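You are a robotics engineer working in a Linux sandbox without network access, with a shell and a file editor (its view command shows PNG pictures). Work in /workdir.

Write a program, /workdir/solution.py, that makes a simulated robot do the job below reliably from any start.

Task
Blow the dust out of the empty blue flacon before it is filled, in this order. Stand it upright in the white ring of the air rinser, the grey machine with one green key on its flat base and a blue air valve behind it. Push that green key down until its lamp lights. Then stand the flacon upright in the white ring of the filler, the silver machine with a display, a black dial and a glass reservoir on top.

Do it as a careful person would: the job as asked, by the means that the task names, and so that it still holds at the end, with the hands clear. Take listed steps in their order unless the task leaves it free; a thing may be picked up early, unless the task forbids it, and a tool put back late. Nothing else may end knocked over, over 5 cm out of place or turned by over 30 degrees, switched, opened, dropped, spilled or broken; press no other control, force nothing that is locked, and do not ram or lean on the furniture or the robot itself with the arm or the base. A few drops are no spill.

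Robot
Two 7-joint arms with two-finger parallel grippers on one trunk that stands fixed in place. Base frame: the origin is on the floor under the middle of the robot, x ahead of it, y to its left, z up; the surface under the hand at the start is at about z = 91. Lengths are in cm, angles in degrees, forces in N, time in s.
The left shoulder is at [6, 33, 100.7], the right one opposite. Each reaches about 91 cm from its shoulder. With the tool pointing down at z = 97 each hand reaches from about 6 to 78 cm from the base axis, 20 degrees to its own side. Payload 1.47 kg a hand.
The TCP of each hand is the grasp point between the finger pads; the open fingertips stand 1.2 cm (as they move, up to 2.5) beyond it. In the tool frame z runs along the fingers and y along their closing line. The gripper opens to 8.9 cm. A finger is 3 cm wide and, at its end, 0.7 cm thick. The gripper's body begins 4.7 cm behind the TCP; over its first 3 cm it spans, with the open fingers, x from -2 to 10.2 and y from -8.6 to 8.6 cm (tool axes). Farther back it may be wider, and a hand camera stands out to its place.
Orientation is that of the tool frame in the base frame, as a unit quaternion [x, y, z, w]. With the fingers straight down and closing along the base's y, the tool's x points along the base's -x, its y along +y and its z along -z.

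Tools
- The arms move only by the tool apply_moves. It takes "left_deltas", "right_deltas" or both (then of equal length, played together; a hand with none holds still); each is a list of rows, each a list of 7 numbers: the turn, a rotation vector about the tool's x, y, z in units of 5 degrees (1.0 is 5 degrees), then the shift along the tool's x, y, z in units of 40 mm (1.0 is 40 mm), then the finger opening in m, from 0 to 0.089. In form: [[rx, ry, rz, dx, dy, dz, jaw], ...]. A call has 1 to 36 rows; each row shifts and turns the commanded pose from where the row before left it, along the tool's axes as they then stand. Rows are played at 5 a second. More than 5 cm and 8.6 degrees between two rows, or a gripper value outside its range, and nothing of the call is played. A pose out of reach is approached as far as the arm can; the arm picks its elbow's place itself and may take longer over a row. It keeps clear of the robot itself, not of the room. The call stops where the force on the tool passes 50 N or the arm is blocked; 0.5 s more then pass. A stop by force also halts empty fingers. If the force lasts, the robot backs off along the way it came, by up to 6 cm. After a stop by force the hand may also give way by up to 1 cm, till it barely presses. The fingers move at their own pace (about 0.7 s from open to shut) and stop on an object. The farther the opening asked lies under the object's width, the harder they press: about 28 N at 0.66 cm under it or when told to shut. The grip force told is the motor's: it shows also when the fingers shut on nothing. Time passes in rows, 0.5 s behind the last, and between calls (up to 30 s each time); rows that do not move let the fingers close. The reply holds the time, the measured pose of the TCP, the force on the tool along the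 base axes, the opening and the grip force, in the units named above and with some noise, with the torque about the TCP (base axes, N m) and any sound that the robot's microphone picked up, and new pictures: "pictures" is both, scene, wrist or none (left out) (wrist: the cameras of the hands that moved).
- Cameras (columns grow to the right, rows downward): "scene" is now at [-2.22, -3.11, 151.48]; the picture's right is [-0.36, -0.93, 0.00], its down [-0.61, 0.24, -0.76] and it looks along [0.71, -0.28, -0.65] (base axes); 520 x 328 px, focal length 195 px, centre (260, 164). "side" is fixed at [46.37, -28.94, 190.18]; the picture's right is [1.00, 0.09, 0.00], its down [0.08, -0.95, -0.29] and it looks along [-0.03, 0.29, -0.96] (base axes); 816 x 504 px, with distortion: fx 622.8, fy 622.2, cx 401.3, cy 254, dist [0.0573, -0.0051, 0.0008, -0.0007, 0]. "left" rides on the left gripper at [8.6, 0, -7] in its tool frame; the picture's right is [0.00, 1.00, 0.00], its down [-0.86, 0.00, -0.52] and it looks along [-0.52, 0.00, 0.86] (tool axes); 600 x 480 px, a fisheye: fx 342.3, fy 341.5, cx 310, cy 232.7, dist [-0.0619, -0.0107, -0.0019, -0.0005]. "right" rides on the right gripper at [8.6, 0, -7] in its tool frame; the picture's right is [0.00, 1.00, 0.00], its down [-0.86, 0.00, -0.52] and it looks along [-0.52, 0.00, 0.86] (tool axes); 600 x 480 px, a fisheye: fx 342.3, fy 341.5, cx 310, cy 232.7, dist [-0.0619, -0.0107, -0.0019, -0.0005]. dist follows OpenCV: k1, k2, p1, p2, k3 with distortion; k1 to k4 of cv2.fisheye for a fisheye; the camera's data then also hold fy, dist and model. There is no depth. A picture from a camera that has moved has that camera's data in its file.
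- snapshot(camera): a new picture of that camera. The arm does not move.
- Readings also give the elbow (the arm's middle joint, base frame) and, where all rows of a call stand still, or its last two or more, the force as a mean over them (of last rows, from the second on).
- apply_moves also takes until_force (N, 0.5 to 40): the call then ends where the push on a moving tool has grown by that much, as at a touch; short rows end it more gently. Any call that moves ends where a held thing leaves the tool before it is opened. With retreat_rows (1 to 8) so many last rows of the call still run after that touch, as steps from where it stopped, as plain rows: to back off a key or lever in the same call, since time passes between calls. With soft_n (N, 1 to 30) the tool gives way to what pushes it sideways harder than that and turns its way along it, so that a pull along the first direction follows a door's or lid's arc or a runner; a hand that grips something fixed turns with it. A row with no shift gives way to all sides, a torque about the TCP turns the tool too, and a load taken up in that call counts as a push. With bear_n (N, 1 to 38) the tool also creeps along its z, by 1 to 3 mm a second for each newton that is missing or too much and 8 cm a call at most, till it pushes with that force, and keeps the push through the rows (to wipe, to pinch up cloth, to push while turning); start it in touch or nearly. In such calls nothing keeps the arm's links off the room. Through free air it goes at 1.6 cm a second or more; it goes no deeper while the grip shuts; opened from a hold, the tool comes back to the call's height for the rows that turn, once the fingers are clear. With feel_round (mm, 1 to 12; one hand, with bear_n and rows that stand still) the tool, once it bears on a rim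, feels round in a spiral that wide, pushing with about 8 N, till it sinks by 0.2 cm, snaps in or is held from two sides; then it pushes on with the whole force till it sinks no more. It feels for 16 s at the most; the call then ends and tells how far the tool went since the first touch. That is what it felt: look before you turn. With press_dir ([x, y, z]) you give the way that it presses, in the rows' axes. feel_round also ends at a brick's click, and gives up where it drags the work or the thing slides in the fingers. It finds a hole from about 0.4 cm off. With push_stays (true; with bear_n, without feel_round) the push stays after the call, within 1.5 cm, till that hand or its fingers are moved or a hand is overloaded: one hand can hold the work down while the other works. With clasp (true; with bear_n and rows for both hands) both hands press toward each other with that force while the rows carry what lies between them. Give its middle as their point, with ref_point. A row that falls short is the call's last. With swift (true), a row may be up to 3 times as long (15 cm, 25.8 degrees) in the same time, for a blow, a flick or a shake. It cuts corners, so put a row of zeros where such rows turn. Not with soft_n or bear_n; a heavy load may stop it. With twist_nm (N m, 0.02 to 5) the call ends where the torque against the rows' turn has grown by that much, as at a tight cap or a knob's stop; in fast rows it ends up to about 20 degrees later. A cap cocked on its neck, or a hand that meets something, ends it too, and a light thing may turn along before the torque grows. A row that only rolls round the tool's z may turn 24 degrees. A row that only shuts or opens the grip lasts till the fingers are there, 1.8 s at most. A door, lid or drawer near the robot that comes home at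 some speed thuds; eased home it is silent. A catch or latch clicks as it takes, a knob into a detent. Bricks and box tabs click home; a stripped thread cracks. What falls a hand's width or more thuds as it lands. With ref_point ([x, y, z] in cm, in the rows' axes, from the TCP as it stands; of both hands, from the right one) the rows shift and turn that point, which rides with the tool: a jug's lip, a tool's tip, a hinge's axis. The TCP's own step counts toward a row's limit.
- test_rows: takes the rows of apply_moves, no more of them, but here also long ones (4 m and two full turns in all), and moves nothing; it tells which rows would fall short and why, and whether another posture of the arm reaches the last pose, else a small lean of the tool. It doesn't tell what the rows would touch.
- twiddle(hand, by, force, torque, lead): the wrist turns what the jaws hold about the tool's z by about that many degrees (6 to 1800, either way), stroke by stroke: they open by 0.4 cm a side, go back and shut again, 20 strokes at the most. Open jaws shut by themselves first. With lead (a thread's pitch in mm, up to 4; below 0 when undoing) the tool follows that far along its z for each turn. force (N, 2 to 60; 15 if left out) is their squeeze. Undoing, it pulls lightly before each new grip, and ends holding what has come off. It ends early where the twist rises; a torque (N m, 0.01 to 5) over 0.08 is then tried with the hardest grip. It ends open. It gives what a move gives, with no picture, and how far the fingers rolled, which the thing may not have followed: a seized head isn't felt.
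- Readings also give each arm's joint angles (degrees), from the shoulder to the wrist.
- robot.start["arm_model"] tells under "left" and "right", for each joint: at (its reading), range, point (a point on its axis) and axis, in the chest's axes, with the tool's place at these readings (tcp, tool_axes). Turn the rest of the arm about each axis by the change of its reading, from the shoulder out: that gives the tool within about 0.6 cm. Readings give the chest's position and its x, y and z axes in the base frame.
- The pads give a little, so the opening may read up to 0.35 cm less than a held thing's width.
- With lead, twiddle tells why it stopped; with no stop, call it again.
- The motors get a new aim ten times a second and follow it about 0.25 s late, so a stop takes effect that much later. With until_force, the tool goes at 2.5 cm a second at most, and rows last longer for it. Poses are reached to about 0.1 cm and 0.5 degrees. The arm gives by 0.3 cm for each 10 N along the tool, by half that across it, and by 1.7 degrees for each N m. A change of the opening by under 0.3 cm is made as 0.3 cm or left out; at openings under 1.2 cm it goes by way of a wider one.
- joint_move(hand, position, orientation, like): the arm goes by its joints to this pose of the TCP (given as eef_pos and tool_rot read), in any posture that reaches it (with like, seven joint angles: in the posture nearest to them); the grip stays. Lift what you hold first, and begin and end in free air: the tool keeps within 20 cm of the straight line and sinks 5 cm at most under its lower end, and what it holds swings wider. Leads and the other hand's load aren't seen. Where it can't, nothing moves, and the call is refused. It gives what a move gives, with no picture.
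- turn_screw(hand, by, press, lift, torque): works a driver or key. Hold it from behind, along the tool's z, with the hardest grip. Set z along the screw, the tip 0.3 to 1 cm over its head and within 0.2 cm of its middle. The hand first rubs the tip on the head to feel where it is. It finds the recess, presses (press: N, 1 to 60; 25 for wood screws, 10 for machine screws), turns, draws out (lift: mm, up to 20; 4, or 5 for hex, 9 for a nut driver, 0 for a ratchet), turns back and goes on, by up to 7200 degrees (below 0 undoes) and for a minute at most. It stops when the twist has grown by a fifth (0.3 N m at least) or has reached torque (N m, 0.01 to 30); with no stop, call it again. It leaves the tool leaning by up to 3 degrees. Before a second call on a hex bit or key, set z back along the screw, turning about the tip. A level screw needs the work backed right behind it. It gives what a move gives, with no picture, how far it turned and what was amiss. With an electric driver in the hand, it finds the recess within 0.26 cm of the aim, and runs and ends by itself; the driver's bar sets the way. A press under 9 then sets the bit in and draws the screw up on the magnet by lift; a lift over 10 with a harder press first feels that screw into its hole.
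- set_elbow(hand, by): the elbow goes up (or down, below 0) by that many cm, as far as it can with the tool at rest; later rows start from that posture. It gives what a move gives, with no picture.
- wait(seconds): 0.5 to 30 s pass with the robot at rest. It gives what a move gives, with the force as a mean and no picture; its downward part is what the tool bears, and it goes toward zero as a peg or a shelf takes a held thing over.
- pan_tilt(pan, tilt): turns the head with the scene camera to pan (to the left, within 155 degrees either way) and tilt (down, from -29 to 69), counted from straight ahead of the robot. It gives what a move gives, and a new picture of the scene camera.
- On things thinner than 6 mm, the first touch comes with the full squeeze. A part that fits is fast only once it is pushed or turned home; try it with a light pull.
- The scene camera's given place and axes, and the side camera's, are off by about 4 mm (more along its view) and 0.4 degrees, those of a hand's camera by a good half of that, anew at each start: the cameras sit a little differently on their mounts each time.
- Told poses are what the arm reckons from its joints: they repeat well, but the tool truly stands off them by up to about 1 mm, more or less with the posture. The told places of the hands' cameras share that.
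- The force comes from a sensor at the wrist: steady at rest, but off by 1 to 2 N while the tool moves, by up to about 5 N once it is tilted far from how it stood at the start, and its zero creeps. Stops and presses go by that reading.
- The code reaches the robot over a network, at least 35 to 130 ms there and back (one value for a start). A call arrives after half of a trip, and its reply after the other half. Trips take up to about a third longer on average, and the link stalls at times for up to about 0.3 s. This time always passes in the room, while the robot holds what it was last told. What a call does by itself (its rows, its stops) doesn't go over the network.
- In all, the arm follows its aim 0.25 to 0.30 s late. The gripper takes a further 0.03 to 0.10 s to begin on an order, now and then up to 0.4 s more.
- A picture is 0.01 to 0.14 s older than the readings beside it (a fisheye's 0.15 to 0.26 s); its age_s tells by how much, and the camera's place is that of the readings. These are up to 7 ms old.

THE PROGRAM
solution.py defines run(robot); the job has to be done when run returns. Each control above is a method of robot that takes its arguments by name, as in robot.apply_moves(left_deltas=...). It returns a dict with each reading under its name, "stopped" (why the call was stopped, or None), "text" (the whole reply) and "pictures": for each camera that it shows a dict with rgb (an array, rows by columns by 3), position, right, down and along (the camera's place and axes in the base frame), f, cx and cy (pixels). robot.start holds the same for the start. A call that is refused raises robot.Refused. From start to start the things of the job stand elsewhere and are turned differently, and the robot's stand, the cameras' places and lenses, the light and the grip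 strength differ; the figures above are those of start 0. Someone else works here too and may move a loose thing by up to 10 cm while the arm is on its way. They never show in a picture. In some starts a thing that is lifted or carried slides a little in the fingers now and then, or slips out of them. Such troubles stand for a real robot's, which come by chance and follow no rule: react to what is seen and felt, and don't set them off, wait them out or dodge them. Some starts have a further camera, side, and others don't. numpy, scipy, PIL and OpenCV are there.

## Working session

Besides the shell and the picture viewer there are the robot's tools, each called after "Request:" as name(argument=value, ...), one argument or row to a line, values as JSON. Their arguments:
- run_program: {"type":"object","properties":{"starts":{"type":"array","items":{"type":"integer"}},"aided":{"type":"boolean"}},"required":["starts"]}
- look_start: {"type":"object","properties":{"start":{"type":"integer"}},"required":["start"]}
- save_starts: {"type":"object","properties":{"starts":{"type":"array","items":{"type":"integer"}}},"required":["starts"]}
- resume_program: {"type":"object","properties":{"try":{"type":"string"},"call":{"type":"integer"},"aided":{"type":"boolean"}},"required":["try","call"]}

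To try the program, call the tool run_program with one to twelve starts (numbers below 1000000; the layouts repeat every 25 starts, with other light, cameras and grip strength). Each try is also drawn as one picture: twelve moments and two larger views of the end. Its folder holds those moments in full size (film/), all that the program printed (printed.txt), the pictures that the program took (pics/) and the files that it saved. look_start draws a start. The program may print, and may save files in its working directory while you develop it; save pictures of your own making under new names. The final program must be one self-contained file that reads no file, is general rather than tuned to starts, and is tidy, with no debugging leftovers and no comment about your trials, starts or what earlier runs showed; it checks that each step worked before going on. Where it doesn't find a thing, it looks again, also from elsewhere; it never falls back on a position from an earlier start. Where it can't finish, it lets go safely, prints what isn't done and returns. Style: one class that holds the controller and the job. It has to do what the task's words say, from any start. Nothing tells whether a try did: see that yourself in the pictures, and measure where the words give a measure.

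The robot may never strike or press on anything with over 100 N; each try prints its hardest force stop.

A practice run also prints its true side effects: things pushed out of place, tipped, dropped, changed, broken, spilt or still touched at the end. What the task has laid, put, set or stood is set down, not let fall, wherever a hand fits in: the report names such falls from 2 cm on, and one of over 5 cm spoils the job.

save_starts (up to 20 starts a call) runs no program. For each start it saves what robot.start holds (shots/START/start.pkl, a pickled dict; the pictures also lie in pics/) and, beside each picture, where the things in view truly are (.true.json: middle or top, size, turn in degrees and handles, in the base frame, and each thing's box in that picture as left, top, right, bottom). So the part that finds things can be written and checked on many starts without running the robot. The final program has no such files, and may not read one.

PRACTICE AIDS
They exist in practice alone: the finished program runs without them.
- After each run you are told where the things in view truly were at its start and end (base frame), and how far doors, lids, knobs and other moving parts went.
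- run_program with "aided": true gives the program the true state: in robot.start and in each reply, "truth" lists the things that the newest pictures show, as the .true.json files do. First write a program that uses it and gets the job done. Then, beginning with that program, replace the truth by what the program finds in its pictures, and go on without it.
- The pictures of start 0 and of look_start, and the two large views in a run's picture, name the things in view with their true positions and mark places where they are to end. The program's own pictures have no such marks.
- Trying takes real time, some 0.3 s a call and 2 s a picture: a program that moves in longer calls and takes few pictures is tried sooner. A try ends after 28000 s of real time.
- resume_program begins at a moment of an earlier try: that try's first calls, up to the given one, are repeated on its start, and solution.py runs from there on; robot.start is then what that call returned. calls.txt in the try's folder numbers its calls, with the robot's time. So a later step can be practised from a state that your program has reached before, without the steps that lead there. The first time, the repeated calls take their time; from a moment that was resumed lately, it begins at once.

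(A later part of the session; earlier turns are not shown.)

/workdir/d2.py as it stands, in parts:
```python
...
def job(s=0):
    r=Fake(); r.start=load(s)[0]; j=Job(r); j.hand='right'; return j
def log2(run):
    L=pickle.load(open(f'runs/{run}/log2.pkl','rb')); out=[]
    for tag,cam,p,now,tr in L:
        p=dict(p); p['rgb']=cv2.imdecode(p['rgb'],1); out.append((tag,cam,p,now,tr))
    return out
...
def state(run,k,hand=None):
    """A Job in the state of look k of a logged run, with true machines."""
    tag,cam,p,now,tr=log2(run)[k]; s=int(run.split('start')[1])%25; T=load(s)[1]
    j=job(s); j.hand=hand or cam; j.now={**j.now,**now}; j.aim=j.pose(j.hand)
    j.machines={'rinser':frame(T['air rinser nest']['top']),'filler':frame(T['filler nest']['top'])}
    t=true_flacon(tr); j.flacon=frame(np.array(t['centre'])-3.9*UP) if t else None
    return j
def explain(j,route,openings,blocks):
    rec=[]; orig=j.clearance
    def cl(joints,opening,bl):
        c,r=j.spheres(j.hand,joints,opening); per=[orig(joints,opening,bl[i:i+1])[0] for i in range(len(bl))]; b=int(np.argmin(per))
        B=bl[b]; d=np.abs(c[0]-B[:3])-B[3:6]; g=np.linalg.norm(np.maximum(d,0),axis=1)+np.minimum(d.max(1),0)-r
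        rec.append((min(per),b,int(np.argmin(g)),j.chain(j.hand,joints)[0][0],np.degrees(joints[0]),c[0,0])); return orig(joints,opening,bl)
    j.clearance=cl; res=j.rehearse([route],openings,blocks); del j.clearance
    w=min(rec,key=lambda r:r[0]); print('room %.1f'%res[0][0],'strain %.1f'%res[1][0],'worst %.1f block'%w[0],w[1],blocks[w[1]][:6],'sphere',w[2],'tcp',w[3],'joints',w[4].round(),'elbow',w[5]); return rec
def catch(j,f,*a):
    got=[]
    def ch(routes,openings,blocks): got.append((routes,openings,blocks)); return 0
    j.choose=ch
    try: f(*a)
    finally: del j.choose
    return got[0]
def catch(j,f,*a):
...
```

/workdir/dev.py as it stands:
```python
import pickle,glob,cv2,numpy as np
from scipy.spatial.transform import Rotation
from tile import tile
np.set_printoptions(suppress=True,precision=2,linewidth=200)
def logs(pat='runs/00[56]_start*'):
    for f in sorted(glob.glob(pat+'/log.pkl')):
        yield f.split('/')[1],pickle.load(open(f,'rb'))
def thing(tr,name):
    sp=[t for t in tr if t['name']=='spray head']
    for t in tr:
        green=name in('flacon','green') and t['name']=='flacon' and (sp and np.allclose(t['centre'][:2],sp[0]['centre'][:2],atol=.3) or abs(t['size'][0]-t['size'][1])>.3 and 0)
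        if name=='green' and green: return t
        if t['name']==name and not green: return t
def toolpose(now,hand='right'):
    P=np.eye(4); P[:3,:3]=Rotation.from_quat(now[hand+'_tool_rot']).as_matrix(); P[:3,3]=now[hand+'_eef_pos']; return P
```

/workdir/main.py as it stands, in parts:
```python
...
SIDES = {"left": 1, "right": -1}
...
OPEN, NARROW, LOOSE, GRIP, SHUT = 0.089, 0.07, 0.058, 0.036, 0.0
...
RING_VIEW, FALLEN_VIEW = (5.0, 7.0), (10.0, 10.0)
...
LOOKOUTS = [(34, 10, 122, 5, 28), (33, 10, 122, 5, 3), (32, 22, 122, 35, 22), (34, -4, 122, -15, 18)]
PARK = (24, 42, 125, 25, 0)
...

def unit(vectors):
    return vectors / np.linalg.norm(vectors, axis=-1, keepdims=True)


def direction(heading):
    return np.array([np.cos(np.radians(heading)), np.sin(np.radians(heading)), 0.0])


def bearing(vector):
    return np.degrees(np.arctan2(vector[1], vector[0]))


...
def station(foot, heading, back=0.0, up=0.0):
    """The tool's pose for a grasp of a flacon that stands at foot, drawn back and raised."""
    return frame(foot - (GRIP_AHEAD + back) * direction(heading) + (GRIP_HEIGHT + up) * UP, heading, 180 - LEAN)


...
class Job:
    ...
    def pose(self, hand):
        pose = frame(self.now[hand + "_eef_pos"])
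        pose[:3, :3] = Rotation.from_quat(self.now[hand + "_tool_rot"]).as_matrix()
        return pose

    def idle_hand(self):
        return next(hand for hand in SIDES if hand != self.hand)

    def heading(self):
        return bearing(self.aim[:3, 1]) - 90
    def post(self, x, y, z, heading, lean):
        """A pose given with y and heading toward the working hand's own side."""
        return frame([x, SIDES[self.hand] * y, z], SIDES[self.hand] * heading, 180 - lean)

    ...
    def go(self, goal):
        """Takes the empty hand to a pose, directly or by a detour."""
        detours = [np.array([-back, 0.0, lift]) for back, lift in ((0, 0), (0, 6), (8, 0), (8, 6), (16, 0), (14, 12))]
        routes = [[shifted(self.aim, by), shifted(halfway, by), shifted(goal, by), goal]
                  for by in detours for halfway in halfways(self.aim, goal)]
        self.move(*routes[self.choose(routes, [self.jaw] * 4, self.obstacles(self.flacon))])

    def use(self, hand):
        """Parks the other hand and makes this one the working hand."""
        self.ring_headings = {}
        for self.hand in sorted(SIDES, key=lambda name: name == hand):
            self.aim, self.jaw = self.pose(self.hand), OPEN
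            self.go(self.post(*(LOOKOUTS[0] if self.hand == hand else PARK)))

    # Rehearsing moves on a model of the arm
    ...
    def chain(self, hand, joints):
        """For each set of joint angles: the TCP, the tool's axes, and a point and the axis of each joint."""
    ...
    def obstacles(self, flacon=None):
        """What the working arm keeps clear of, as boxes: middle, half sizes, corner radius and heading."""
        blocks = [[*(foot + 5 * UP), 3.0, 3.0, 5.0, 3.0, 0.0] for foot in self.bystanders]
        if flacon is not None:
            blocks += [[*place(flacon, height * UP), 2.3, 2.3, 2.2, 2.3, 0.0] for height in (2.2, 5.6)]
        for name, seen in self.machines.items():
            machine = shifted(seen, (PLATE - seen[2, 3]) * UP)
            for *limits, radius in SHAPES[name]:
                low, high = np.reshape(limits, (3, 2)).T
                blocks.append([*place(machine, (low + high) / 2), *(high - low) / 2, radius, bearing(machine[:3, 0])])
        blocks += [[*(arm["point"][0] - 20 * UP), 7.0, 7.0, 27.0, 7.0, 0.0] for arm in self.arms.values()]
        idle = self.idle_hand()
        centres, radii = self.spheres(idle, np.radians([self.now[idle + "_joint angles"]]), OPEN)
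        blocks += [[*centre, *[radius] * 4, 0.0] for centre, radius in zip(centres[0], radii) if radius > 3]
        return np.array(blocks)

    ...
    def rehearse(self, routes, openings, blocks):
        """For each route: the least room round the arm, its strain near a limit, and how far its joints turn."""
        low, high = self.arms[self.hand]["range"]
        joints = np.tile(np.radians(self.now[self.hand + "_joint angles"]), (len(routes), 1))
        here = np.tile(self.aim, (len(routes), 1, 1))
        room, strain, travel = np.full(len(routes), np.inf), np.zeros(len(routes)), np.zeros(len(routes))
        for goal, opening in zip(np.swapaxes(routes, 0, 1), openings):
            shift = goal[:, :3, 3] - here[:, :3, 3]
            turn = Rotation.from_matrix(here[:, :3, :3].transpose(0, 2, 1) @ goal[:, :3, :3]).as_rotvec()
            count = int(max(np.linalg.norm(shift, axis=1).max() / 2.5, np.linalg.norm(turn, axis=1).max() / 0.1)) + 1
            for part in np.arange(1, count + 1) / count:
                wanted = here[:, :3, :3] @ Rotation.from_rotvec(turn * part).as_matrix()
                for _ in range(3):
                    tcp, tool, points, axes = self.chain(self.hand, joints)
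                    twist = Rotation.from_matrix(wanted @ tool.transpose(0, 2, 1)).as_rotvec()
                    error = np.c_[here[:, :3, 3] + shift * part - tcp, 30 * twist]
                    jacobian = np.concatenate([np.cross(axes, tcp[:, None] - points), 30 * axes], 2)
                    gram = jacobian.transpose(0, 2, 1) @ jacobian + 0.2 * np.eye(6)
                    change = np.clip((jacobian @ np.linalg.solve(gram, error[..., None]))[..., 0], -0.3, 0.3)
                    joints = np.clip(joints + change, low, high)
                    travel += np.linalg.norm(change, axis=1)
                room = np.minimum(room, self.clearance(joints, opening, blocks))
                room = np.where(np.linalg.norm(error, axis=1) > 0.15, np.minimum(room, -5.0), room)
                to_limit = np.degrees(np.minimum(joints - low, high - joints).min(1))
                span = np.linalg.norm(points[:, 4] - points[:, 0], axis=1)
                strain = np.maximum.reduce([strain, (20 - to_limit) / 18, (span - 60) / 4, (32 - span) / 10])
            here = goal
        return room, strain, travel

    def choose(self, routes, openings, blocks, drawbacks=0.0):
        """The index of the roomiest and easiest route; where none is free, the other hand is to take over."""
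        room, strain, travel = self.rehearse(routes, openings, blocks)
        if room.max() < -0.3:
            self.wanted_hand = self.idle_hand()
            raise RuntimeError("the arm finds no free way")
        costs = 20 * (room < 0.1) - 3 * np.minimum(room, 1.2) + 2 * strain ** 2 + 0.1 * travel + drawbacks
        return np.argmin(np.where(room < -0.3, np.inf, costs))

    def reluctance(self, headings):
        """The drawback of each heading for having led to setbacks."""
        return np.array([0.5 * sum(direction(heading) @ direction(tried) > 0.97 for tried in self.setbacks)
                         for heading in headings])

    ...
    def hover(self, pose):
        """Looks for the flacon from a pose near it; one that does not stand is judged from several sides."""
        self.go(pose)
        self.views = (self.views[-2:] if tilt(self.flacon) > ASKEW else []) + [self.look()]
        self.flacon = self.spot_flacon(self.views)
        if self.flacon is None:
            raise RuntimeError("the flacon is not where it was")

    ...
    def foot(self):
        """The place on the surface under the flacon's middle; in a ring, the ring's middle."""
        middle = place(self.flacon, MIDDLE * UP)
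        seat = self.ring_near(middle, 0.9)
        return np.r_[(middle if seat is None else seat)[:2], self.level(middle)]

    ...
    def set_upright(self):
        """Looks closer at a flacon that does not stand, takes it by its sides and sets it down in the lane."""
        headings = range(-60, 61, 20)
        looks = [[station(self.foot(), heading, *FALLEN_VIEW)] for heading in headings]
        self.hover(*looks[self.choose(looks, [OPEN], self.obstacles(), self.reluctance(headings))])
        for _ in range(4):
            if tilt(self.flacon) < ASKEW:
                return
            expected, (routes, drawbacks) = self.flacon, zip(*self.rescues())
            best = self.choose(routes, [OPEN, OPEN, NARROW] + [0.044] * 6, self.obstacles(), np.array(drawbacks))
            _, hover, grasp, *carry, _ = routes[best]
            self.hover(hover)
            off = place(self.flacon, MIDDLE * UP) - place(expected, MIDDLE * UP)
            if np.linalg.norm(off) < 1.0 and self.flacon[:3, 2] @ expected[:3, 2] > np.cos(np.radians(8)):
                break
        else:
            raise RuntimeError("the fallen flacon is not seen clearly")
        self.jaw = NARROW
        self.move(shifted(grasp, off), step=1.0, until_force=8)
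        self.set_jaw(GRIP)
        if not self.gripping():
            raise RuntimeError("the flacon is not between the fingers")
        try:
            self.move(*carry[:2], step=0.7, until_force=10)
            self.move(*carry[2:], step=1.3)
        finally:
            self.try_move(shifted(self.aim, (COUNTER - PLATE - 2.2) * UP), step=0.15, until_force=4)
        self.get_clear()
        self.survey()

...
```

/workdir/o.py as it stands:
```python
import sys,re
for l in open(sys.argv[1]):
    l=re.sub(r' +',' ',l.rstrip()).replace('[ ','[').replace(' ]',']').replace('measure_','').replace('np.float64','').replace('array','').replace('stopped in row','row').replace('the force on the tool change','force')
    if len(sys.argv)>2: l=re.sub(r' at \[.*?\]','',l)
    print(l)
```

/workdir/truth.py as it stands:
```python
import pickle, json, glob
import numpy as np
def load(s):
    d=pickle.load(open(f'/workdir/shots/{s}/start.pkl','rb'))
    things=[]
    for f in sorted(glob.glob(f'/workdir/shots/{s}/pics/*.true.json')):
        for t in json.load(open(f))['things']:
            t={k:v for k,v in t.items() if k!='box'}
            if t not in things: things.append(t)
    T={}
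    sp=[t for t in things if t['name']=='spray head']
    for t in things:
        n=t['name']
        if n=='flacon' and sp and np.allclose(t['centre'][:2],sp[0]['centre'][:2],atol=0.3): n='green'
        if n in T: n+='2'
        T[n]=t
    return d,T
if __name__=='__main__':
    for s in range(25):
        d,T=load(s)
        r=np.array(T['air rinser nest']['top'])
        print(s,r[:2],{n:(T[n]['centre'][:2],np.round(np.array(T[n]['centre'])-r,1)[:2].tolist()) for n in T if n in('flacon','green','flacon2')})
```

Request:
run_program(
  starts=[9,5,2,23],
  aided=true,
)

```text
start 9: the program ran to its end; ended at 135 s after 69 calls; force stops 0; side effects: none; picture: runs/017_start9/film.png
truly, at the start (base frame, cm): flacon middle [37.0, 16.9, 94.9], turned 62.0 degrees; air rinser nest top [57.0, 18.0, 93.0], turned -90.0 degrees; blow key of the air rinser middle [51.5, 11.4, 93.4], slid to -0.0 (shut 0.0, open 0.3); filler nest top [57.0, -23.0, 93.0], turned -90.0 degrees; polishing cloth middle [37.7, 34.3, 91.1], its own corners [[46.0, 25.4, 91.1], [46.5, 42.1, 91.2], [29.8, 42.8, 91.1], [29.3, 26.1, 91.2]], 100% lying open; air valve of the air rinser middle [70.8, 18.0, 113.5], turned to 90.0 degrees (shut 0.0, open 90.0)
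truly, at the end (base frame, cm): flacon middle [38.4, 16.8, 94.9], turned -158.0 degrees; air rinser nest top [57.0, 18.0, 93.0], turned -90.0 degrees; blow key of the air rinser middle [51.5, 11.4, 93.4], slid to -0.0 (shut 0.0, open 0.3); filler nest top [57.0, -23.0, 93.0], turned -90.0 degrees; polishing cloth middle [37.7, 34.3, 91.1], its own corners [[46.0, 25.4, 91.1], [46.5, 42.1, 91.2], [29.8, 42.8, 91.1], [29.3, 26.1, 91.2]], 100% lying open; top left bottling bench drawer middle [52.7, 13.6, 78.7], slid to 0.0 (shut 0.0, open 47.5); air valve of the air rinser middle [70.8, 18.0, 113.5], turned to 90.0 degrees (shut 0.0, open 90.0)
truly, parts that move: blow key of the air rinser slides from 0 (shut) to 3 (open) mm: -0 at the start, -0 to -0 on the way, -0 at the end; air valve of the air rinser turns from 0 (shut) to 90 (open) degrees: 90 at the start, 90 to 90 on the way, 90 at the end; dose dial of the flacon filler turns from 0 (shut) to 120 (open) degrees: 0 at the start, 0 to 0 on the way, 0 at the end; power switch of the flacon filler turns from 0 (shut) to 50 (open) degrees: -0 at the start, -0 to -0 on the way, -0 at the end; fill key of the flacon filler slides from 0 (shut) to 3 (open) mm: -0 at the start, -0 to -0 on the way, -0 at the end; top left bottling bench drawer slides from 0 (shut) to 475 (open) mm: 0 at the start, 0 to 0 on the way, 0 at the end; second left bottling bench drawer slides from 0 (shut) to 475 (open) mm: 0 at the start, 0 to 0 on the way, 0 at the end
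Setback: injected.
Setback: the arm finds no free way.
Setback: the arm finds no free way.
Setback: the arm finds no free way.
Setback: the arm finds no free way.
Setback: the arm finds no free way.
Setback: the arm finds no free way.
Setback: the arm finds no free way.
Setback: the arm finds no free way.
Setback: the arm finds no free way.
Setback: the arm finds no free way.
Setback: the arm finds no free way.
Setback: the arm finds no free way.
Setback: the arm finds no free way.
Not done: the flacon does not stand in the filler's ring and is not blown out.
time
134.6

start 5: the program ran to its end; ended at 269 s after 157 calls; force stops 0; side effects: none; picture: runs/017_start5/film.png
truly, at the start (base frame, cm): flacon middle [52.3, 4.8, 94.9], turned 64.0 degrees; air rinser nest top [77.0, 18.0, 93.0], turned -90.0 degrees; blow key of the air rinser middle [71.5, 11.4, 93.4], slid to -0.0 (shut 0.0, open 0.3); filler nest top [77.0, -23.0, 93.0], turned -90.0 degrees
truly, at the end (base frame, cm): flacon middle [76.9, -23.0, 96.9], turned 44.0 degrees; air rinser nest top [77.0, 18.0, 93.0], turned -90.0 degrees; blow key of the air rinser middle [71.5, 11.4, 93.4], slid to -0.0 (shut 0.0, open 0.3); filler nest top [77.0, -23.0, 93.0], turned -90.0 degrees
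truly, parts that move: blow key of the air rinser slides from 0 (shut) to 3 (open) mm: -0 at the start, -0 to 3 on the way, -0 at the end; air valve of the air rinser turns from 0 (shut) to 90 (open) degrees: 90 at the start, 90 to 90 on the way, 90 at the end; top left bottling bench drawer slides from 0 (shut) to 475 (open) mm: 0 at the start, 0 to 0 on the way, 0 at the end; second left bottling bench drawer slides from 0 (shut) to 475 (open) mm: 0 at the start, 0 to 0 on the way, 0 at the end; dose dial of the flacon filler turns from 0 (shut) to 120 (open) degrees: 0 at the start, 0 to 0 on the way, 0 at the end; fill key of the flacon filler slides from 0 (shut) to 3 (open) mm: -0 at the start, -0 to -0 on the way, -0 at the end; power switch of the flacon filler turns from 0 (shut) to 50 (open) degrees: -0 at the start, -0 to -0 on the way, -0 at the end
Setback: the flacon is not where it was.
Setback: injected.
Setback: the flacon has slid in the fingers.
Setback: injected.
Done: the flacon is blown out and stands in the filler's ring.
time
269.1

start 2: the program ran to its end; ended at 368 s after 224 calls; force stops 0; side effects: none; picture: runs/017_start2/film.png
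truly, at the start (base frame, cm): flacon middle [59.8, -0.3, 94.9], turned -108.0 degrees; air rinser nest top [72.0, 23.0, 93.0], turned -90.0 degrees; blow key of the air rinser middle [66.5, 16.4, 93.4], slid to -0.0 (shut 0.0, open 0.3); filler nest top [72.0, -18.0, 93.0], turned -90.0 degrees; dose dial of the flacon filler middle [67.9, -27.8, 97.2], turned to 0.0 degrees (shut 0.0, open 120.0); polishing cloth middle [52.7, 39.3, 91.1], its own corners [[61.0, 30.4, 91.1], [61.5, 47.1, 91.2], [44.8, 47.8, 91.1], [44.3, 31.1, 91.2]], 100% lying open; power switch of the flacon filler middle [71.6, -36.0, 105.9], turned to -0.0 degrees (shut 0.0, open 50.0)
truly, at the end (base frame, cm): flacon middle [71.9, -17.8, 96.9], turned 169.0 degrees; air rinser nest top [72.0, 23.0, 93.0], turned -90.0 degrees; blow key of the air rinser middle [66.5, 16.4, 93.4], slid to -0.0 (shut 0.0, open 0.3); filler nest top [72.0, -18.0, 93.0], turned -90.0 degrees; polishing cloth middle [52.7, 39.3, 91.1], its own corners [[61.0, 30.4, 91.1], [61.5, 47.1, 91.2], [44.8, 47.8, 91.1], [44.3, 31.1, 91.2]], 100% lying open
truly, parts that move: blow key of the air rinser slides from 0 (shut) to 3 (open) mm: -0 at the start, -0 to 3 on the way, -0 at the end; dose dial of the flacon filler turns from 0 (shut) to 120 (open) degrees: 0 at the start, 0 to 0 on the way, 0 at the end; power switch of the flacon filler turns from 0 (shut) to 50 (open) degrees: -0 at the start, -0 to -0 on the way, -0 at the end; air valve of the air rinser turns from 0 (shut) to 90 (open) degrees: 90 at the start, 90 to 90 on the way, 90 at the end; top left bottling bench drawer slides from 0 (shut) to 475 (open) mm: 0 at the start, 0 to 0 on the way, 0 at the end; second left bottling bench drawer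 slides from 0 (shut) to 475 (open) mm: 0 at the start, 0 to 0 on the way, 0 at the end; fill key of the flacon filler slides from 0 (shut) to 3 (open) mm: -0 at the start, -0 to -0 on the way, -0 at the end
Setback: injected.
Setback: the arm finds no free way.
Setback: the arm finds no free way.
Setback: the flacon has slid in the fingers.
Setback: injected.
Setback: the flacon has slid in the fingers.
Done: the flacon is blown out and stands in the filler's ring.
time
367.9

start 23: the program ran to its end; ended at 219 s after 109 calls; force stops 0; side effects: none; picture: runs/017_start23/film.png
truly, at the start (base frame, cm): flacon middle [55.6, 8.0, 94.9], turned -8.0 degrees; air rinser nest top [77.0, 18.0, 93.0], turned -90.0 degrees; blow key of the air rinser middle [71.5, 11.4, 93.4], slid to -0.0 (shut 0.0, open 0.3); filler nest top [77.0, -23.0, 93.0], turned -90.0 degrees; polishing cloth middle [57.7, 34.2, 91.1], its own corners [[66.0, 25.4, 91.1], [66.6, 42.1, 91.2], [49.9, 42.8, 91.1], [49.3, 26.1, 91.2]], 100% lying open
truly, at the end (base frame, cm): flacon middle [59.6, 19.5, 94.9], turned -112.0 degrees; air rinser nest top [77.0, 18.0, 93.0], turned -90.0 degrees; blow key of the air rinser middle [71.5, 11.4, 93.4], slid to -0.0 (shut 0.0, open 0.3); filler nest top [77.0, -23.0, 93.0], turned -90.0 degrees; polishing cloth middle [57.7, 34.2, 91.1], its own corners [[66.0, 25.4, 91.1], [66.6, 42.1, 91.2], [49.9, 42.8, 91.1], [49.3, 26.1, 91.2]], 100% lying open; top left bottling bench drawer middle [72.7, 13.6, 78.7], slid to 0.0 (shut 0.0, open 47.5); air valve of the air rinser middle [90.8, 18.0, 113.5], turned to 90.0 degrees (shut 0.0, open 90.0)
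truly, parts that move: blow key of the air rinser slides from 0 (shut) to 3 (open) mm: -0 at the start, -0 to -0 on the way, -0 at the end; air valve of the air rinser turns from 0 (shut) to 90 (open) degrees: 90 at the start, 90 to 90 on the way, 90 at the end; top left bottling bench drawer slides from 0 (shut) to 475 (open) mm: 0 at the start, 0 to 0 on the way, 0 at the end; second left bottling bench drawer slides from 0 (shut) to 475 (open) mm: 0 at the start, 0 to 0 on the way, 0 at the end; dose dial of the flacon filler turns from 0 (shut) to 120 (open) degrees: 0 at the start, 0 to 0 on the way, 0 at the end
Setback: the flacon is not where it was.
Setback: the flacon has slid in the fingers.
Setback: injected.
Setback: the flacon is not where it was.
Setback: the arm finds no free way.
Setback: the arm finds no free way.
Setback: the arm finds no free way.
Setback: the arm finds no free way.
Setback: the arm finds no free way.
Setback: the arm finds no free way.
Setback: the arm finds no free way.
Setback: the arm finds no free way.
Setback: the arm finds no free way.
Setback: the arm finds no free way.
Not done: the flacon does not stand in the filler's ring and is not blown out.
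time
218.9
```

```bash
cd /workdir && python o.py runs/017_start9/out.txt | sed -n '16,40p'; echo; python o.py runs/017_start23/out.txt | grep -A24 INJECT | head -40; echo;  python o.py runs/017_start2/out.txt | grep -B3 -E "Setback: the"
```

```text
Setback: injected.
 12 47.5 survey q0.70 op8.84 at [42.83 16.52 92.85] rel [6.55 27.24 -29.18] ax TILT 81 to -174 err [-0.34 -0.69 0.37] tilt 92
 set_upright #4/7 room 11.8 strain 0.0 travel 1.5
 13 51.1 hover q0.68 op8.84 at [43.07 16.42 93.02] rel [15.39 -1.23 -12.98] ax TILT 92 to 177 err [-0.27 -0.1 -0.18] tilt 92
 set_upright #7/300 room 0.5 strain 0.0 travel 8.5 (177, -37) (0, 55)
 go #1/12 room 4.4 strain 0.0 travel 3.9
 14 63.5 hover q0.63 op8.84 at [43.42 16.48 92.93] rel [-10.19 -0.06 -7.67] ax TILT 93 to 176 err [-0.14 0.04 -0.35] tilt 92
 stop row 26 (right hand): force [-0.9, 0.2, 0.0] []
 no way go -5.0
Setback: the arm finds no free way.
 no way go -5.0
Setback: the arm finds no free way.
 no way go -5.0
Setback: the arm finds no free way.
 no way go -5.0
Setback: the arm finds no free way.
 no way go -5.0
Setback: the arm finds no free way.
 no way go -5.0
Setback: the arm finds no free way.
 no way go -5.0
Setback: the arm finds no free way.
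 no way go -5.0
Setback: the arm finds no free way.
 no way go -5.0

INJECT ('rinser', 10.5, 0)
Setback: injected.
 24 91.4 survey q0.63 op8.87 at [63.48 19.24 92.18] rel [27.86 31.91 -29.78] ax TILT 84 to -170 err [-0.08 -0.67 -0.53] tilt 92
 set_upright #5/7 room 12.4 strain 0.0 travel 2.3
 25 95.3 hover q0.58 op8.87 at [63.27 18.91 93.23] rel [14.39 -2.11 -12.79] ax TILT 88 to -169 err [-0.93 -0.55 0.26] tilt 92
 set_upright #82/300 room 0.9 strain 1.2 travel 9.4 (-154, -37) (45, 51)
 go #1/12 room 4.3 strain 0.0 travel 3.8
 26 107.2 hover q0.40 op8.87 None err [59.8, 19.2, 93.1] tilt 92
Setback: the flacon is not where it was.
 27 120.3 survey q0.22 op8.87 None err [59.8, 19.2, 93.1] tilt 92
 28 120.3 survey q0.70 op8.87 at [59.2 19.51 90.86] rel [-1.54 49.75 -31.] ax [5.5 -2.7] err [-0.3 -0.26 1.64] tilt 92
 plan #13/19 room 0.9 strain 0.7 travel 6.2
 29 124.8 hover q0.63 op8.87 at [64.09 19.31 93.04] rel [11.94 -2.91 -13.07] ax TILT 90 to -172 err [0.07 -0.59 -0.09] tilt 92
 set_upright #5/7 room 11.8 strain 0.0 travel 0.2
 30 127.1 hover q0.54 op8.87 at [58.34 18. 93.46] rel [9.48 0.45 -12.66] ax TILT 112 to 36 err [1.72 -0.21 -1.1] tilt 92
 no way set_upright -5.0
Setback: the arm finds no free way.
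 31 147.6 survey q0.72 op8.87 at [63.5 19.7 92.51] rel [24.53 -19.95 -29.48] ax TILT 85 to -173 err [-0.12 0.09 -0.23] tilt 92
 set_upright #6/7 room 11.3 strain 0.0 travel 1.5
 32 151.1 hover q0.64 op8.87 at [63.8 19.87 93.] rel [14.03 -3.36 -12.92] ax TILT 89 to -172 err [0.18 -0.06 -0.04] tilt 92
 set_upright #0/326 room 0.6 strain 0.0 travel 7.0 (-172, -37) (-45, 52)
 33 163.2 hover q0.61 op8.87 at [63.57 19.91 92.97] rel [-9.65 -0.1 -7.63] ax TILT 91 to -173 err [0.07 -0.24 -0.17] tilt 92
 stop row 25 (left hand): forced [-0.8, -0.4, 0.4] []
 no way go -5.0
Setback: the arm finds no free way.

 set_upright #5/7 room 11.7 strain 0.0 travel 1.7
 14 54.7 hover q0.56 op8.87 at [58.02 25.49 92.16] rel [12.57 0.02 -13.81] ax TILT 66 to -137 err [-1.26 0.5 0.65] tilt 92
 no way set_upright -5.0
Setback: the arm finds no free way.
--
 17 86.5 hover q0.63 op8.87 at [60.26 25.56 92.82] rel [-9.73 0.04 -7.6] ax TILT 91 to -151 err [-0.22 -0.05 -0.33] tilt 92
 stop row 27 (left hand): forced [-0.5, 0.5, 0.4] []
 no way go -5.0
Setback: the arm finds no free way.
--
 47 211.8 hold q0.74 op4.15 at [71.43 23.24 93.27] rel [0.86 0.15 -4.88] ax [3.7 0.3] err [-0.18 0.2 0.26] tilt 1
 48 213.6 hold q0.70 op4.15 at [71.56 23.31 94.52] rel [1.31 0.11 -4.9] ax [-2.5 0.9] err [-0.23 0.23 0.12] tilt 4
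 49 216.8 hold q0.64 op4.09 at [58.52 23.56 93.08] rel [1.78 0.18 -6.47] ax [2.2 0.1] err [-0.29 0.21 0.18] tilt 1
Setback: the flacon has slid in the fingers.
--
 77 304.1 hold q0.73 op4.32 at [69.98 -17.57 94.27] rel [1.52 0.17 -4.] ax [-1.2 0.1] err [-0.37 0.15 0.06] tilt 0
 78 306.5 hold q0.68 op4.12 at [72.17 -17.69 94.45] rel [2. 0.13 -3.93] ax TILT 10 to 157 err [-0.23 0.21 0.2] tilt 14
 78 306.5 hold q0.71 op4.12 at [72.37 -17.75 94.44] rel [2.21 0.14 -3.94] ax TILT 13 to 157 err [-0.24 0.23 0.13] tilt 14
Setback: the flacon has slid in the fingers.
```

```bash
cd /workdir && ls runs/017_start9; sed -n '34,48p' runs/017_start9/calls.txt | cut -c1-330; python - <<'E'
from d2 import *
j=job(9); print(np.degrees(j.arms['right']['range']).round()); print(np.degrees(j.arms['left']['range']).round())
print(log2('017_start9')[14][3]['right_joint angles'])
E
```

```text
calls.txt
film
film.png
log2.pkl
out.txt
pics
printed.txt
solution.py
34 63.5 s apply_moves
35 63.7 s snapshot
36 71.3 s apply_moves
37 73.3 s apply_moves
38 77.4 s apply_moves
39 85.3 s apply_moves
40 90.8 s apply_moves
41 96.6 s apply_moves
42 98.0 s apply_moves
43 103.4 s apply_moves
44 104.5 s apply_moves
45 105.8 s apply_moves
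46 106.9 s apply_moves
47 108.2 s apply_moves
48 109.4 s apply_moves
[[-175. -116. -175.   -3. -175.  -95. -175.]
 [ 175.  118.  175.  181.  175.  178.  175.]]
[[-175. -116. -175.   -3. -175.  -95. -175.]
 [ 175.  118.  175.  181.  175.  178.  175.]]
[23.5, 18.6, 57.9, 103.2, -56.2, 71.9, 103.6]
```

```bash
cd /workdir && cat > solution.py <<'E'
import pickle
def run(robot):
    r={k:v for k,v in robot.start.items() if k not in('pictures','truth','text')}
    pickle.dump(r,open('now.pkl','wb')); print(r['right_joint angles'],r['right_eef_pos'],r['right_tool_rot'])
E
```

```text
(no output)
```

Request:
resume_program(
  try="017_start9",
  call=43,
)

```text
start 9: the program ran to its end; ended at 103 s after 0 calls; force stops 0; side effects: none; picture: runs/018_start9/film.png
truly, at the start (base frame, cm): flacon middle [37.0, 16.9, 94.9], turned 62.0 degrees; air rinser nest top [57.0, 18.0, 93.0], turned -90.0 degrees; blow key of the air rinser middle [51.5, 11.4, 93.4], slid to -0.0 (shut 0.0, open 0.3); filler nest top [57.0, -23.0, 93.0], turned -90.0 degrees; polishing cloth middle [37.7, 34.3, 91.1], its own corners [[46.0, 25.4, 91.1], [46.5, 42.1, 91.2], [29.8, 42.8, 91.1], [29.3, 26.1, 91.2]], 100% lying open; air valve of the air rinser middle [70.8, 18.0, 113.5], turned to 90.0 degrees (shut 0.0, open 90.0)
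truly, at the end (base frame, cm): flacon middle [38.4, 16.8, 94.9], turned -158.0 degrees; air rinser nest top [57.0, 18.0, 93.0], turned -90.0 degrees; blow key of the air rinser middle [51.5, 11.4, 93.4], slid to -0.0 (shut 0.0, open 0.3); filler nest top [57.0, -23.0, 93.0], turned -90.0 degrees; polishing cloth middle [37.7, 34.3, 91.1], its own corners [[46.0, 25.4, 91.1], [46.5, 42.1, 91.2], [29.8, 42.8, 91.1], [29.3, 26.1, 91.2]], 100% lying open; top left bottling bench drawer middle [52.7, 13.6, 78.7], slid to 0.0 (shut 0.0, open 47.5); air valve of the air rinser middle [70.8, 18.0, 113.5], turned to 90.0 degrees (shut 0.0, open 90.0)
truly, parts that move: blow key of the air rinser slides from 0 (shut) to 3 (open) mm: -0 at the start, -0 to -0 on the way, -0 at the end; air valve of the air rinser turns from 0 (shut) to 90 (open) degrees: 90 at the start, 90 to 90 on the way, 90 at the end; dose dial of the flacon filler turns from 0 (shut) to 120 (open) degrees: 0 at the start, 0 to 0 on the way, 0 at the end; power switch of the flacon filler turns from 0 (shut) to 50 (open) degrees: -0 at the start, -0 to -0 on the way, -0 at the end; fill key of the flacon filler slides from 0 (shut) to 3 (open) mm: -0 at the start, -0 to -0 on the way, -0 at the end; top left bottling bench drawer slides from 0 (shut) to 475 (open) mm: 0 at the start, 0 to 0 on the way, 0 at the end; second left bottling bench drawer slides from 0 (shut) to 475 (open) mm: 0 at the start, 0 to 0 on the way, 0 at the end
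[14.6, 19.7, 69.4, 103.6, -75.9, 78.4, -73.5] [37.64, 16.78, 107.03] [0.002, 0.889, 0.003, 0.459]
```

```bash
cd /workdir && cat > t49.py <<'E'
from d2 import *
j=state('017_start9',0); j.now.update(pickle.load(open('runs/018_start9/now.pkl','rb'))); j.aim=j.pose('right'); j.flacon=None
print(j.aim, j.chain('right',np.radians([j.now['right_joint angles']]))[:2])
routes,op,bl=catch(j,j.go,j.post(*LOOKOUTS[0])); print(j.rehearse(routes,op,bl))
rec=explain(j,routes[0],op,bl)
for r in rec: print(r[0].round(1),r[1],r[3],r[4].round(),r[5])
E
python t49.py
```

```text
[[ -0.58   0.     0.82  37.64]
 [  0.01   1.     0.    16.78]
 [ -0.82   0.01  -0.58 107.03]
 [  0.     0.     0.     1.  ]] (array([[ 37.68,  16.74, 107.  ]]), array([[[-0.58,  0.  ,  0.82],
        [ 0.01,  1.  ,  0.  ],
        [-0.82,  0.01, -0.58]]]))
(array([-5., -5., -5., -5., -5., -5.]), array([0., 0., 0., 0., 0., 0.]), array([3.43, 3.71, 3.72, 3.81, 5.43, 4.37]))
room -5.0 strain 0.0 worst 11.6 block 19 [  6.01 -32.99  80.7    7.     7.    27.  ] sphere 0 tcp [ 34. -10. 122.] joints [  18.  -36.   22.  113.   -6.   80. -137.] elbow [ -7.05 -35.12 127.36]
11.7 19 [ 37.64  16.78 107.03] [ 15.  20.  69. 104. -76.  78. -74.] [ 16.   -25.3  127.66]
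12.3 19 [ 37.38  14.87 108.1 ] [  7.  14.  74. 106. -69.  74. -76.] [ 13.77 -27.   128.8 ]
13.1 19 [ 37.12  12.96 109.17] [ -5.   4.  80. 109. -59.  67. -82.] [  9.6  -28.13 129.84]
13.0 19 [ 36.86  11.04 110.24] [ -6. -12.  71. 113. -41.  57. -93.] [  2.27 -27.59 129.73]
12.8 19 [ 36.6    9.13 111.31] [  0. -17.  62. 115. -33.  56. -99.] [  0.03 -28.39 129.49]
12.6 19 [ 36.34   7.22 112.38] [   5.  -20.   55.  116.  -28.   56. -105.] [ -1.6  -29.29 129.23]
12.4 19 [ 36.08   5.3  113.45] [   8.  -23.   50.  117.  -23.   57. -110.] [ -2.86 -30.2  128.97]
12.2 19 [ 35.82   3.39 114.51] [  11.  -26.   45.  118.  -19.   59. -114.] [ -3.87 -31.08 128.71]
12.1 19 [ 35.56   1.48 115.58] [  13.  -28.   41.  118.  -16.   61. -118.] [ -4.7  -31.91 128.45]
12.0 19 [ 35.3   -0.44 116.65] [  14.  -30.   37.  118.  -13.   64. -122.] [ -5.38 -32.66 128.19]
11.9 19 [ 35.04  -2.35 117.72] [  16.  -32.   33.  117.  -11.   67. -125.] [ -5.94 -33.33 127.96]
11.8 19 [ 34.78  -4.26 118.79] [  17.  -33.   30.  117.  -10.   70. -128.] [ -6.38 -33.91 127.75]
11.7 19 [ 34.52  -6.17 119.86] [  17.  -34.   27.  116.   -8.   73. -131.] [ -6.71 -34.4  127.57]
11.7 19 [ 34.26  -8.09 120.93] [  18.  -35.   25.  114.   -7.   77. -134.] [ -6.93 -34.8  127.44]
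11.6 19 [ 34. -10. 122.] [  18.  -36.   22.  113.   -6.   80. -137.] [ -7.05 -35.12 127.36]
11.6 19 [ 34. -10. 122.] [  18.  -36.   22.  113.   -6.   80. -137.] [ -7.05 -35.12 127.36]
```

```bash
cd /workdir && python - <<'E'
s=open('main.py').read()
def rep(a,b,n=1):
    global s
    assert s.count(a)==n,(a,s.count(a))
    s=s.replace(a,b)
rep('''                for _ in range(3):
                    tcp, tool''','''                for _ in range(5):
                    tcp, tool''')
rep("np.linalg.norm(error, axis=1) > 0.15,","np.linalg.norm(error, axis=1) > 0.25,")
rep('''    def idle_hand(self):
        return next(hand for hand in SIDES if hand != self.hand)

''','')
rep('''def unit(vectors):''','''def other_hand(hand):
    return "left" if hand == "right" else "right"


def unit(vectors):''')
rep("idle = self.idle_hand()","idle = other_hand(self.hand)")
rep("self.wanted_hand = self.idle_hand()","self.wanted_hand = other_hand(self.wanted_hand)")
rep('''        for self.hand in sorted(SIDES, key=lambda name: name == hand):
            self.aim, self.jaw = self.pose(self.hand), OPEN
            self.go(self.post(*(LOOKOUTS[0] if self.hand == hand else PARK)))
''','''        for self.hand, post in ((other_hand(hand), PARK), (hand, LOOKOUTS[0])):
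            self.aim, self.jaw = self.pose(self.hand), OPEN
            self.go(self.post(*post))
''')
rep('''        headings = range(-60, 61, 20)
        looks = [[station(self.foot(), heading, *FALLEN_VIEW)] for heading in headings]
        self.hover(*looks[self.choose(looks, [OPEN], self.obstacles(), self.reluctance(headings))])
''','''        headings, sight = range(-60, 61, 20), direction(bearing(self.foot() - self.aim[:3, 3]))
        looks = [[station(self.foot(), heading, *FALLEN_VIEW)] for heading in headings]
        sameness = np.array([3 * direction(heading) @ sight for heading in headings])
        self.hover(*looks[self.choose(looks, [OPEN], self.obstacles(), sameness)])
''')
rep('''"""Looks closer at a flacon that does not stand, takes it by its sides and sets it down in the lane."""''',
    '''"""Looks from another side at a flacon that does not stand, takes it and sets it down in the open."""''')
open('main.py','w').write(s)
E
python t49.py | sed -n 7p; python o.py runs/017_start2/out.txt | grep -E "^ring|^ ?(6[4-9]|7[0-9]|8[0-9]) |stop|Setb|INJ" | tail -36
```

```text
(array([11.62, 11.52,  9.61, 11.5 , -5.  , 10.96]), array([0., 0., 0., 0., 0., 0.]), array([3.43, 3.72, 3.75, 3.81, 5.6 , 4.37]))
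ring rinser right 21 q0.70 (([71.74, 23.22, 93.08]), (0.7)) [-0.17 0.3 0.08]
 stop row 13 (right hand): force [0.3, 0.0, -0.6] []
 stop None [-0.5, -0.4, 4.0] ['heard: click']
ring filler right -20 q0.72 (([71.67, -17.56, 93.17]), (0.3)) [-0.46 0.31 0.17]
Setback: the flacon has slid in the fingers.
 stop row 18 (right hand): force [0.1, 0.3, 0.1] []
INJECT ('filler', 1.6, 0)
Setback: injected.
 64 280.1 hover q0.56 op8.87 at [70.4 -17.89 93.76] rel [12.07 0.15 -12.38] ax [1.8 1.8] err [0.19 0.2 -0.25] tilt 0
 65 280.1 stands_in q0.55 op8.87 at [71.01 -18.12 93.69] rel [12.68 0.36 -12.45] ax [0.6 -0.7] err [0.72 0.24 -0.31] tilt 0
 66 280.1 stands_in q0.55 op8.87 at [71.03 -18.13 93.7] rel [12.71 0.37 -12.44] ax [-0.3 -0.4] err [0.69 0.26 -0.3] tilt 0
 67 283.8 standing q0.58 op6.96 at [70.21 -17.6 94.05] rel [9.37 0.03 -8.03] ax [1.3 0.9] err [-0.17 0.23 0.04] tilt 0
 68 286.1 standing q0.59 op6.96 at [69.98 -17.45 94.09] rel [7.93 -0.01 -4.84] ax [0.2 0.6] err [-0.52 0.18 0.09] tilt 0
 69 288.5 standing q0.62 op6.96 at [70.13 -17.49 94.05] rel [4.89 0.09 -4.45] ax [-1.2 0.1] err [-0.48 0.21 0.05] tilt 0
 70 290.8 standing q0.66 op6.96 at [70.08 -17.45 94.12] rel [1.32 0.03 -4.02] ax [0.9 -0.2] err [-0.4 0.2 0.12] tilt 0
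 72 292.9 hold q0.65 op4.32 at [70.21 -17.38 94.08] rel [1.36 0.16 -4.02] ax [0.9 0.] err [-0.36 0.2 0.08] tilt 1
 73 294.2 hold q0.65 op4.32 at [70.36 -17.49 94.63] rel [1.57 0.17 -4.02] ax [-2.3 0.] err [-0.39 0.21 0.03] tilt 0
 74 297.2 hold q0.62 op4.32 at [58.23 -17.45 94.74] rel [1.44 0.15 -3.97] ax [0.7 0.2] err [-0.3 0.18 0.14] tilt 1
 75 300.0 hold q0.72 op4.32 at [65.24 -17.54 94.33] rel [1.31 0.16 -4.] ax [1.5 0.2] err [-0.36 0.23 0.13] tilt 1
 76 302.1 hold q0.75 op4.32 at [67.61 -17.45 94.35] rel [1.4 0.21 -3.98] ax [0.7 0.1] err [-0.35 0.24 0.15] tilt 1
 77 304.1 hold q0.73 op4.32 at [69.98 -17.57 94.27] rel [1.52 0.17 -4.] ax [-1.2 0.1] err [-0.37 0.15 0.06] tilt 0
 78 306.5 hold q0.68 op4.12 at [72.17 -17.69 94.45] rel [2. 0.13 -3.93] ax TILT 10 to 157 err [-0.23 0.21 0.2] tilt 14
 78 306.5 hold q0.71 op4.12 at [72.37 -17.75 94.44] rel [2.21 0.14 -3.94] ax TILT 13 to 157 err [-0.24 0.23 0.13] tilt 14
Setback: the flacon has slid in the fingers.
 stop row 24 (right hand): force [0.1, -0.4, 0.4] []
 79 331.6 survey q0.69 op8.87 at [58.59 -17.86 90.99] rel [26.14 -5.56 -31.01] ax [0.8 -0.3] err [0.22 0.24 -0.01] tilt 0
 80 335.2 hover q0.62 op8.87 at [58.11 -17.82 91.11] rel [7.63 0.07 -14.84] ax [-0.2 -0.3] err [-0.31 0.26 0.11] tilt 0
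 81 338.7 standing q0.65 op8.87 at [58.12 -17.82 91.13] rel [3.71 0.02 -11.87] ax [-1.7 -0.1] err [-0.4 0.28 0.13] tilt 0
 82 340.7 standing q0.65 op8.87 at [58.11 -17.85 91.13] rel [2.73 -0.06 -9.41] ax [-0.2 -0.2] err [-0.31 0.24 0.13] tilt 0
 83 342.7 standing q0.64 op8.87 at [58.03 -17.85 91.1] rel [1.82 0. -6.92] ax [0.4 -0.2] err [-0.34 0.24 0.1] tilt 0
 84 344.4 standing q0.67 op8.87 at [57.95 -17.87 91.1] rel [1.03 -0.04 -4.92] ax [1.4 -0.2] err [-0.35 0.21 0.09] tilt 0
 86 346.0 hold q0.69 op4.41 at [58.02 -17.65 91.12] rel [1.1 0.19 -4.91] ax [1.3 -0.] err [-0.29 0.24 0.12] tilt 0
 87 348.3 hold q0.63 op4.41 at [58.24 -17.65 94.6] rel [1.48 0.18 -4.92] ax [-3.4 0.1] err [-0.29 0.25 0.1] tilt 1
 88 351.0 hold q0.70 op4.41 at [65.52 -17.5 94.33] rel [1.28 0.19 -4.93] ax [-1.1 -0.3] err [-0.34 0.2 0.13] tilt 0
 89 353.0 hold q0.74 op4.41 at [67.75 -17.52 94.36] rel [1.19 0.2 -4.93] ax [0.2 -0.2] err [-0.35 0.26 0.06] tilt 0
 stop row 12 (right hand): force [-0.3, -0.6, 0.2] []
```

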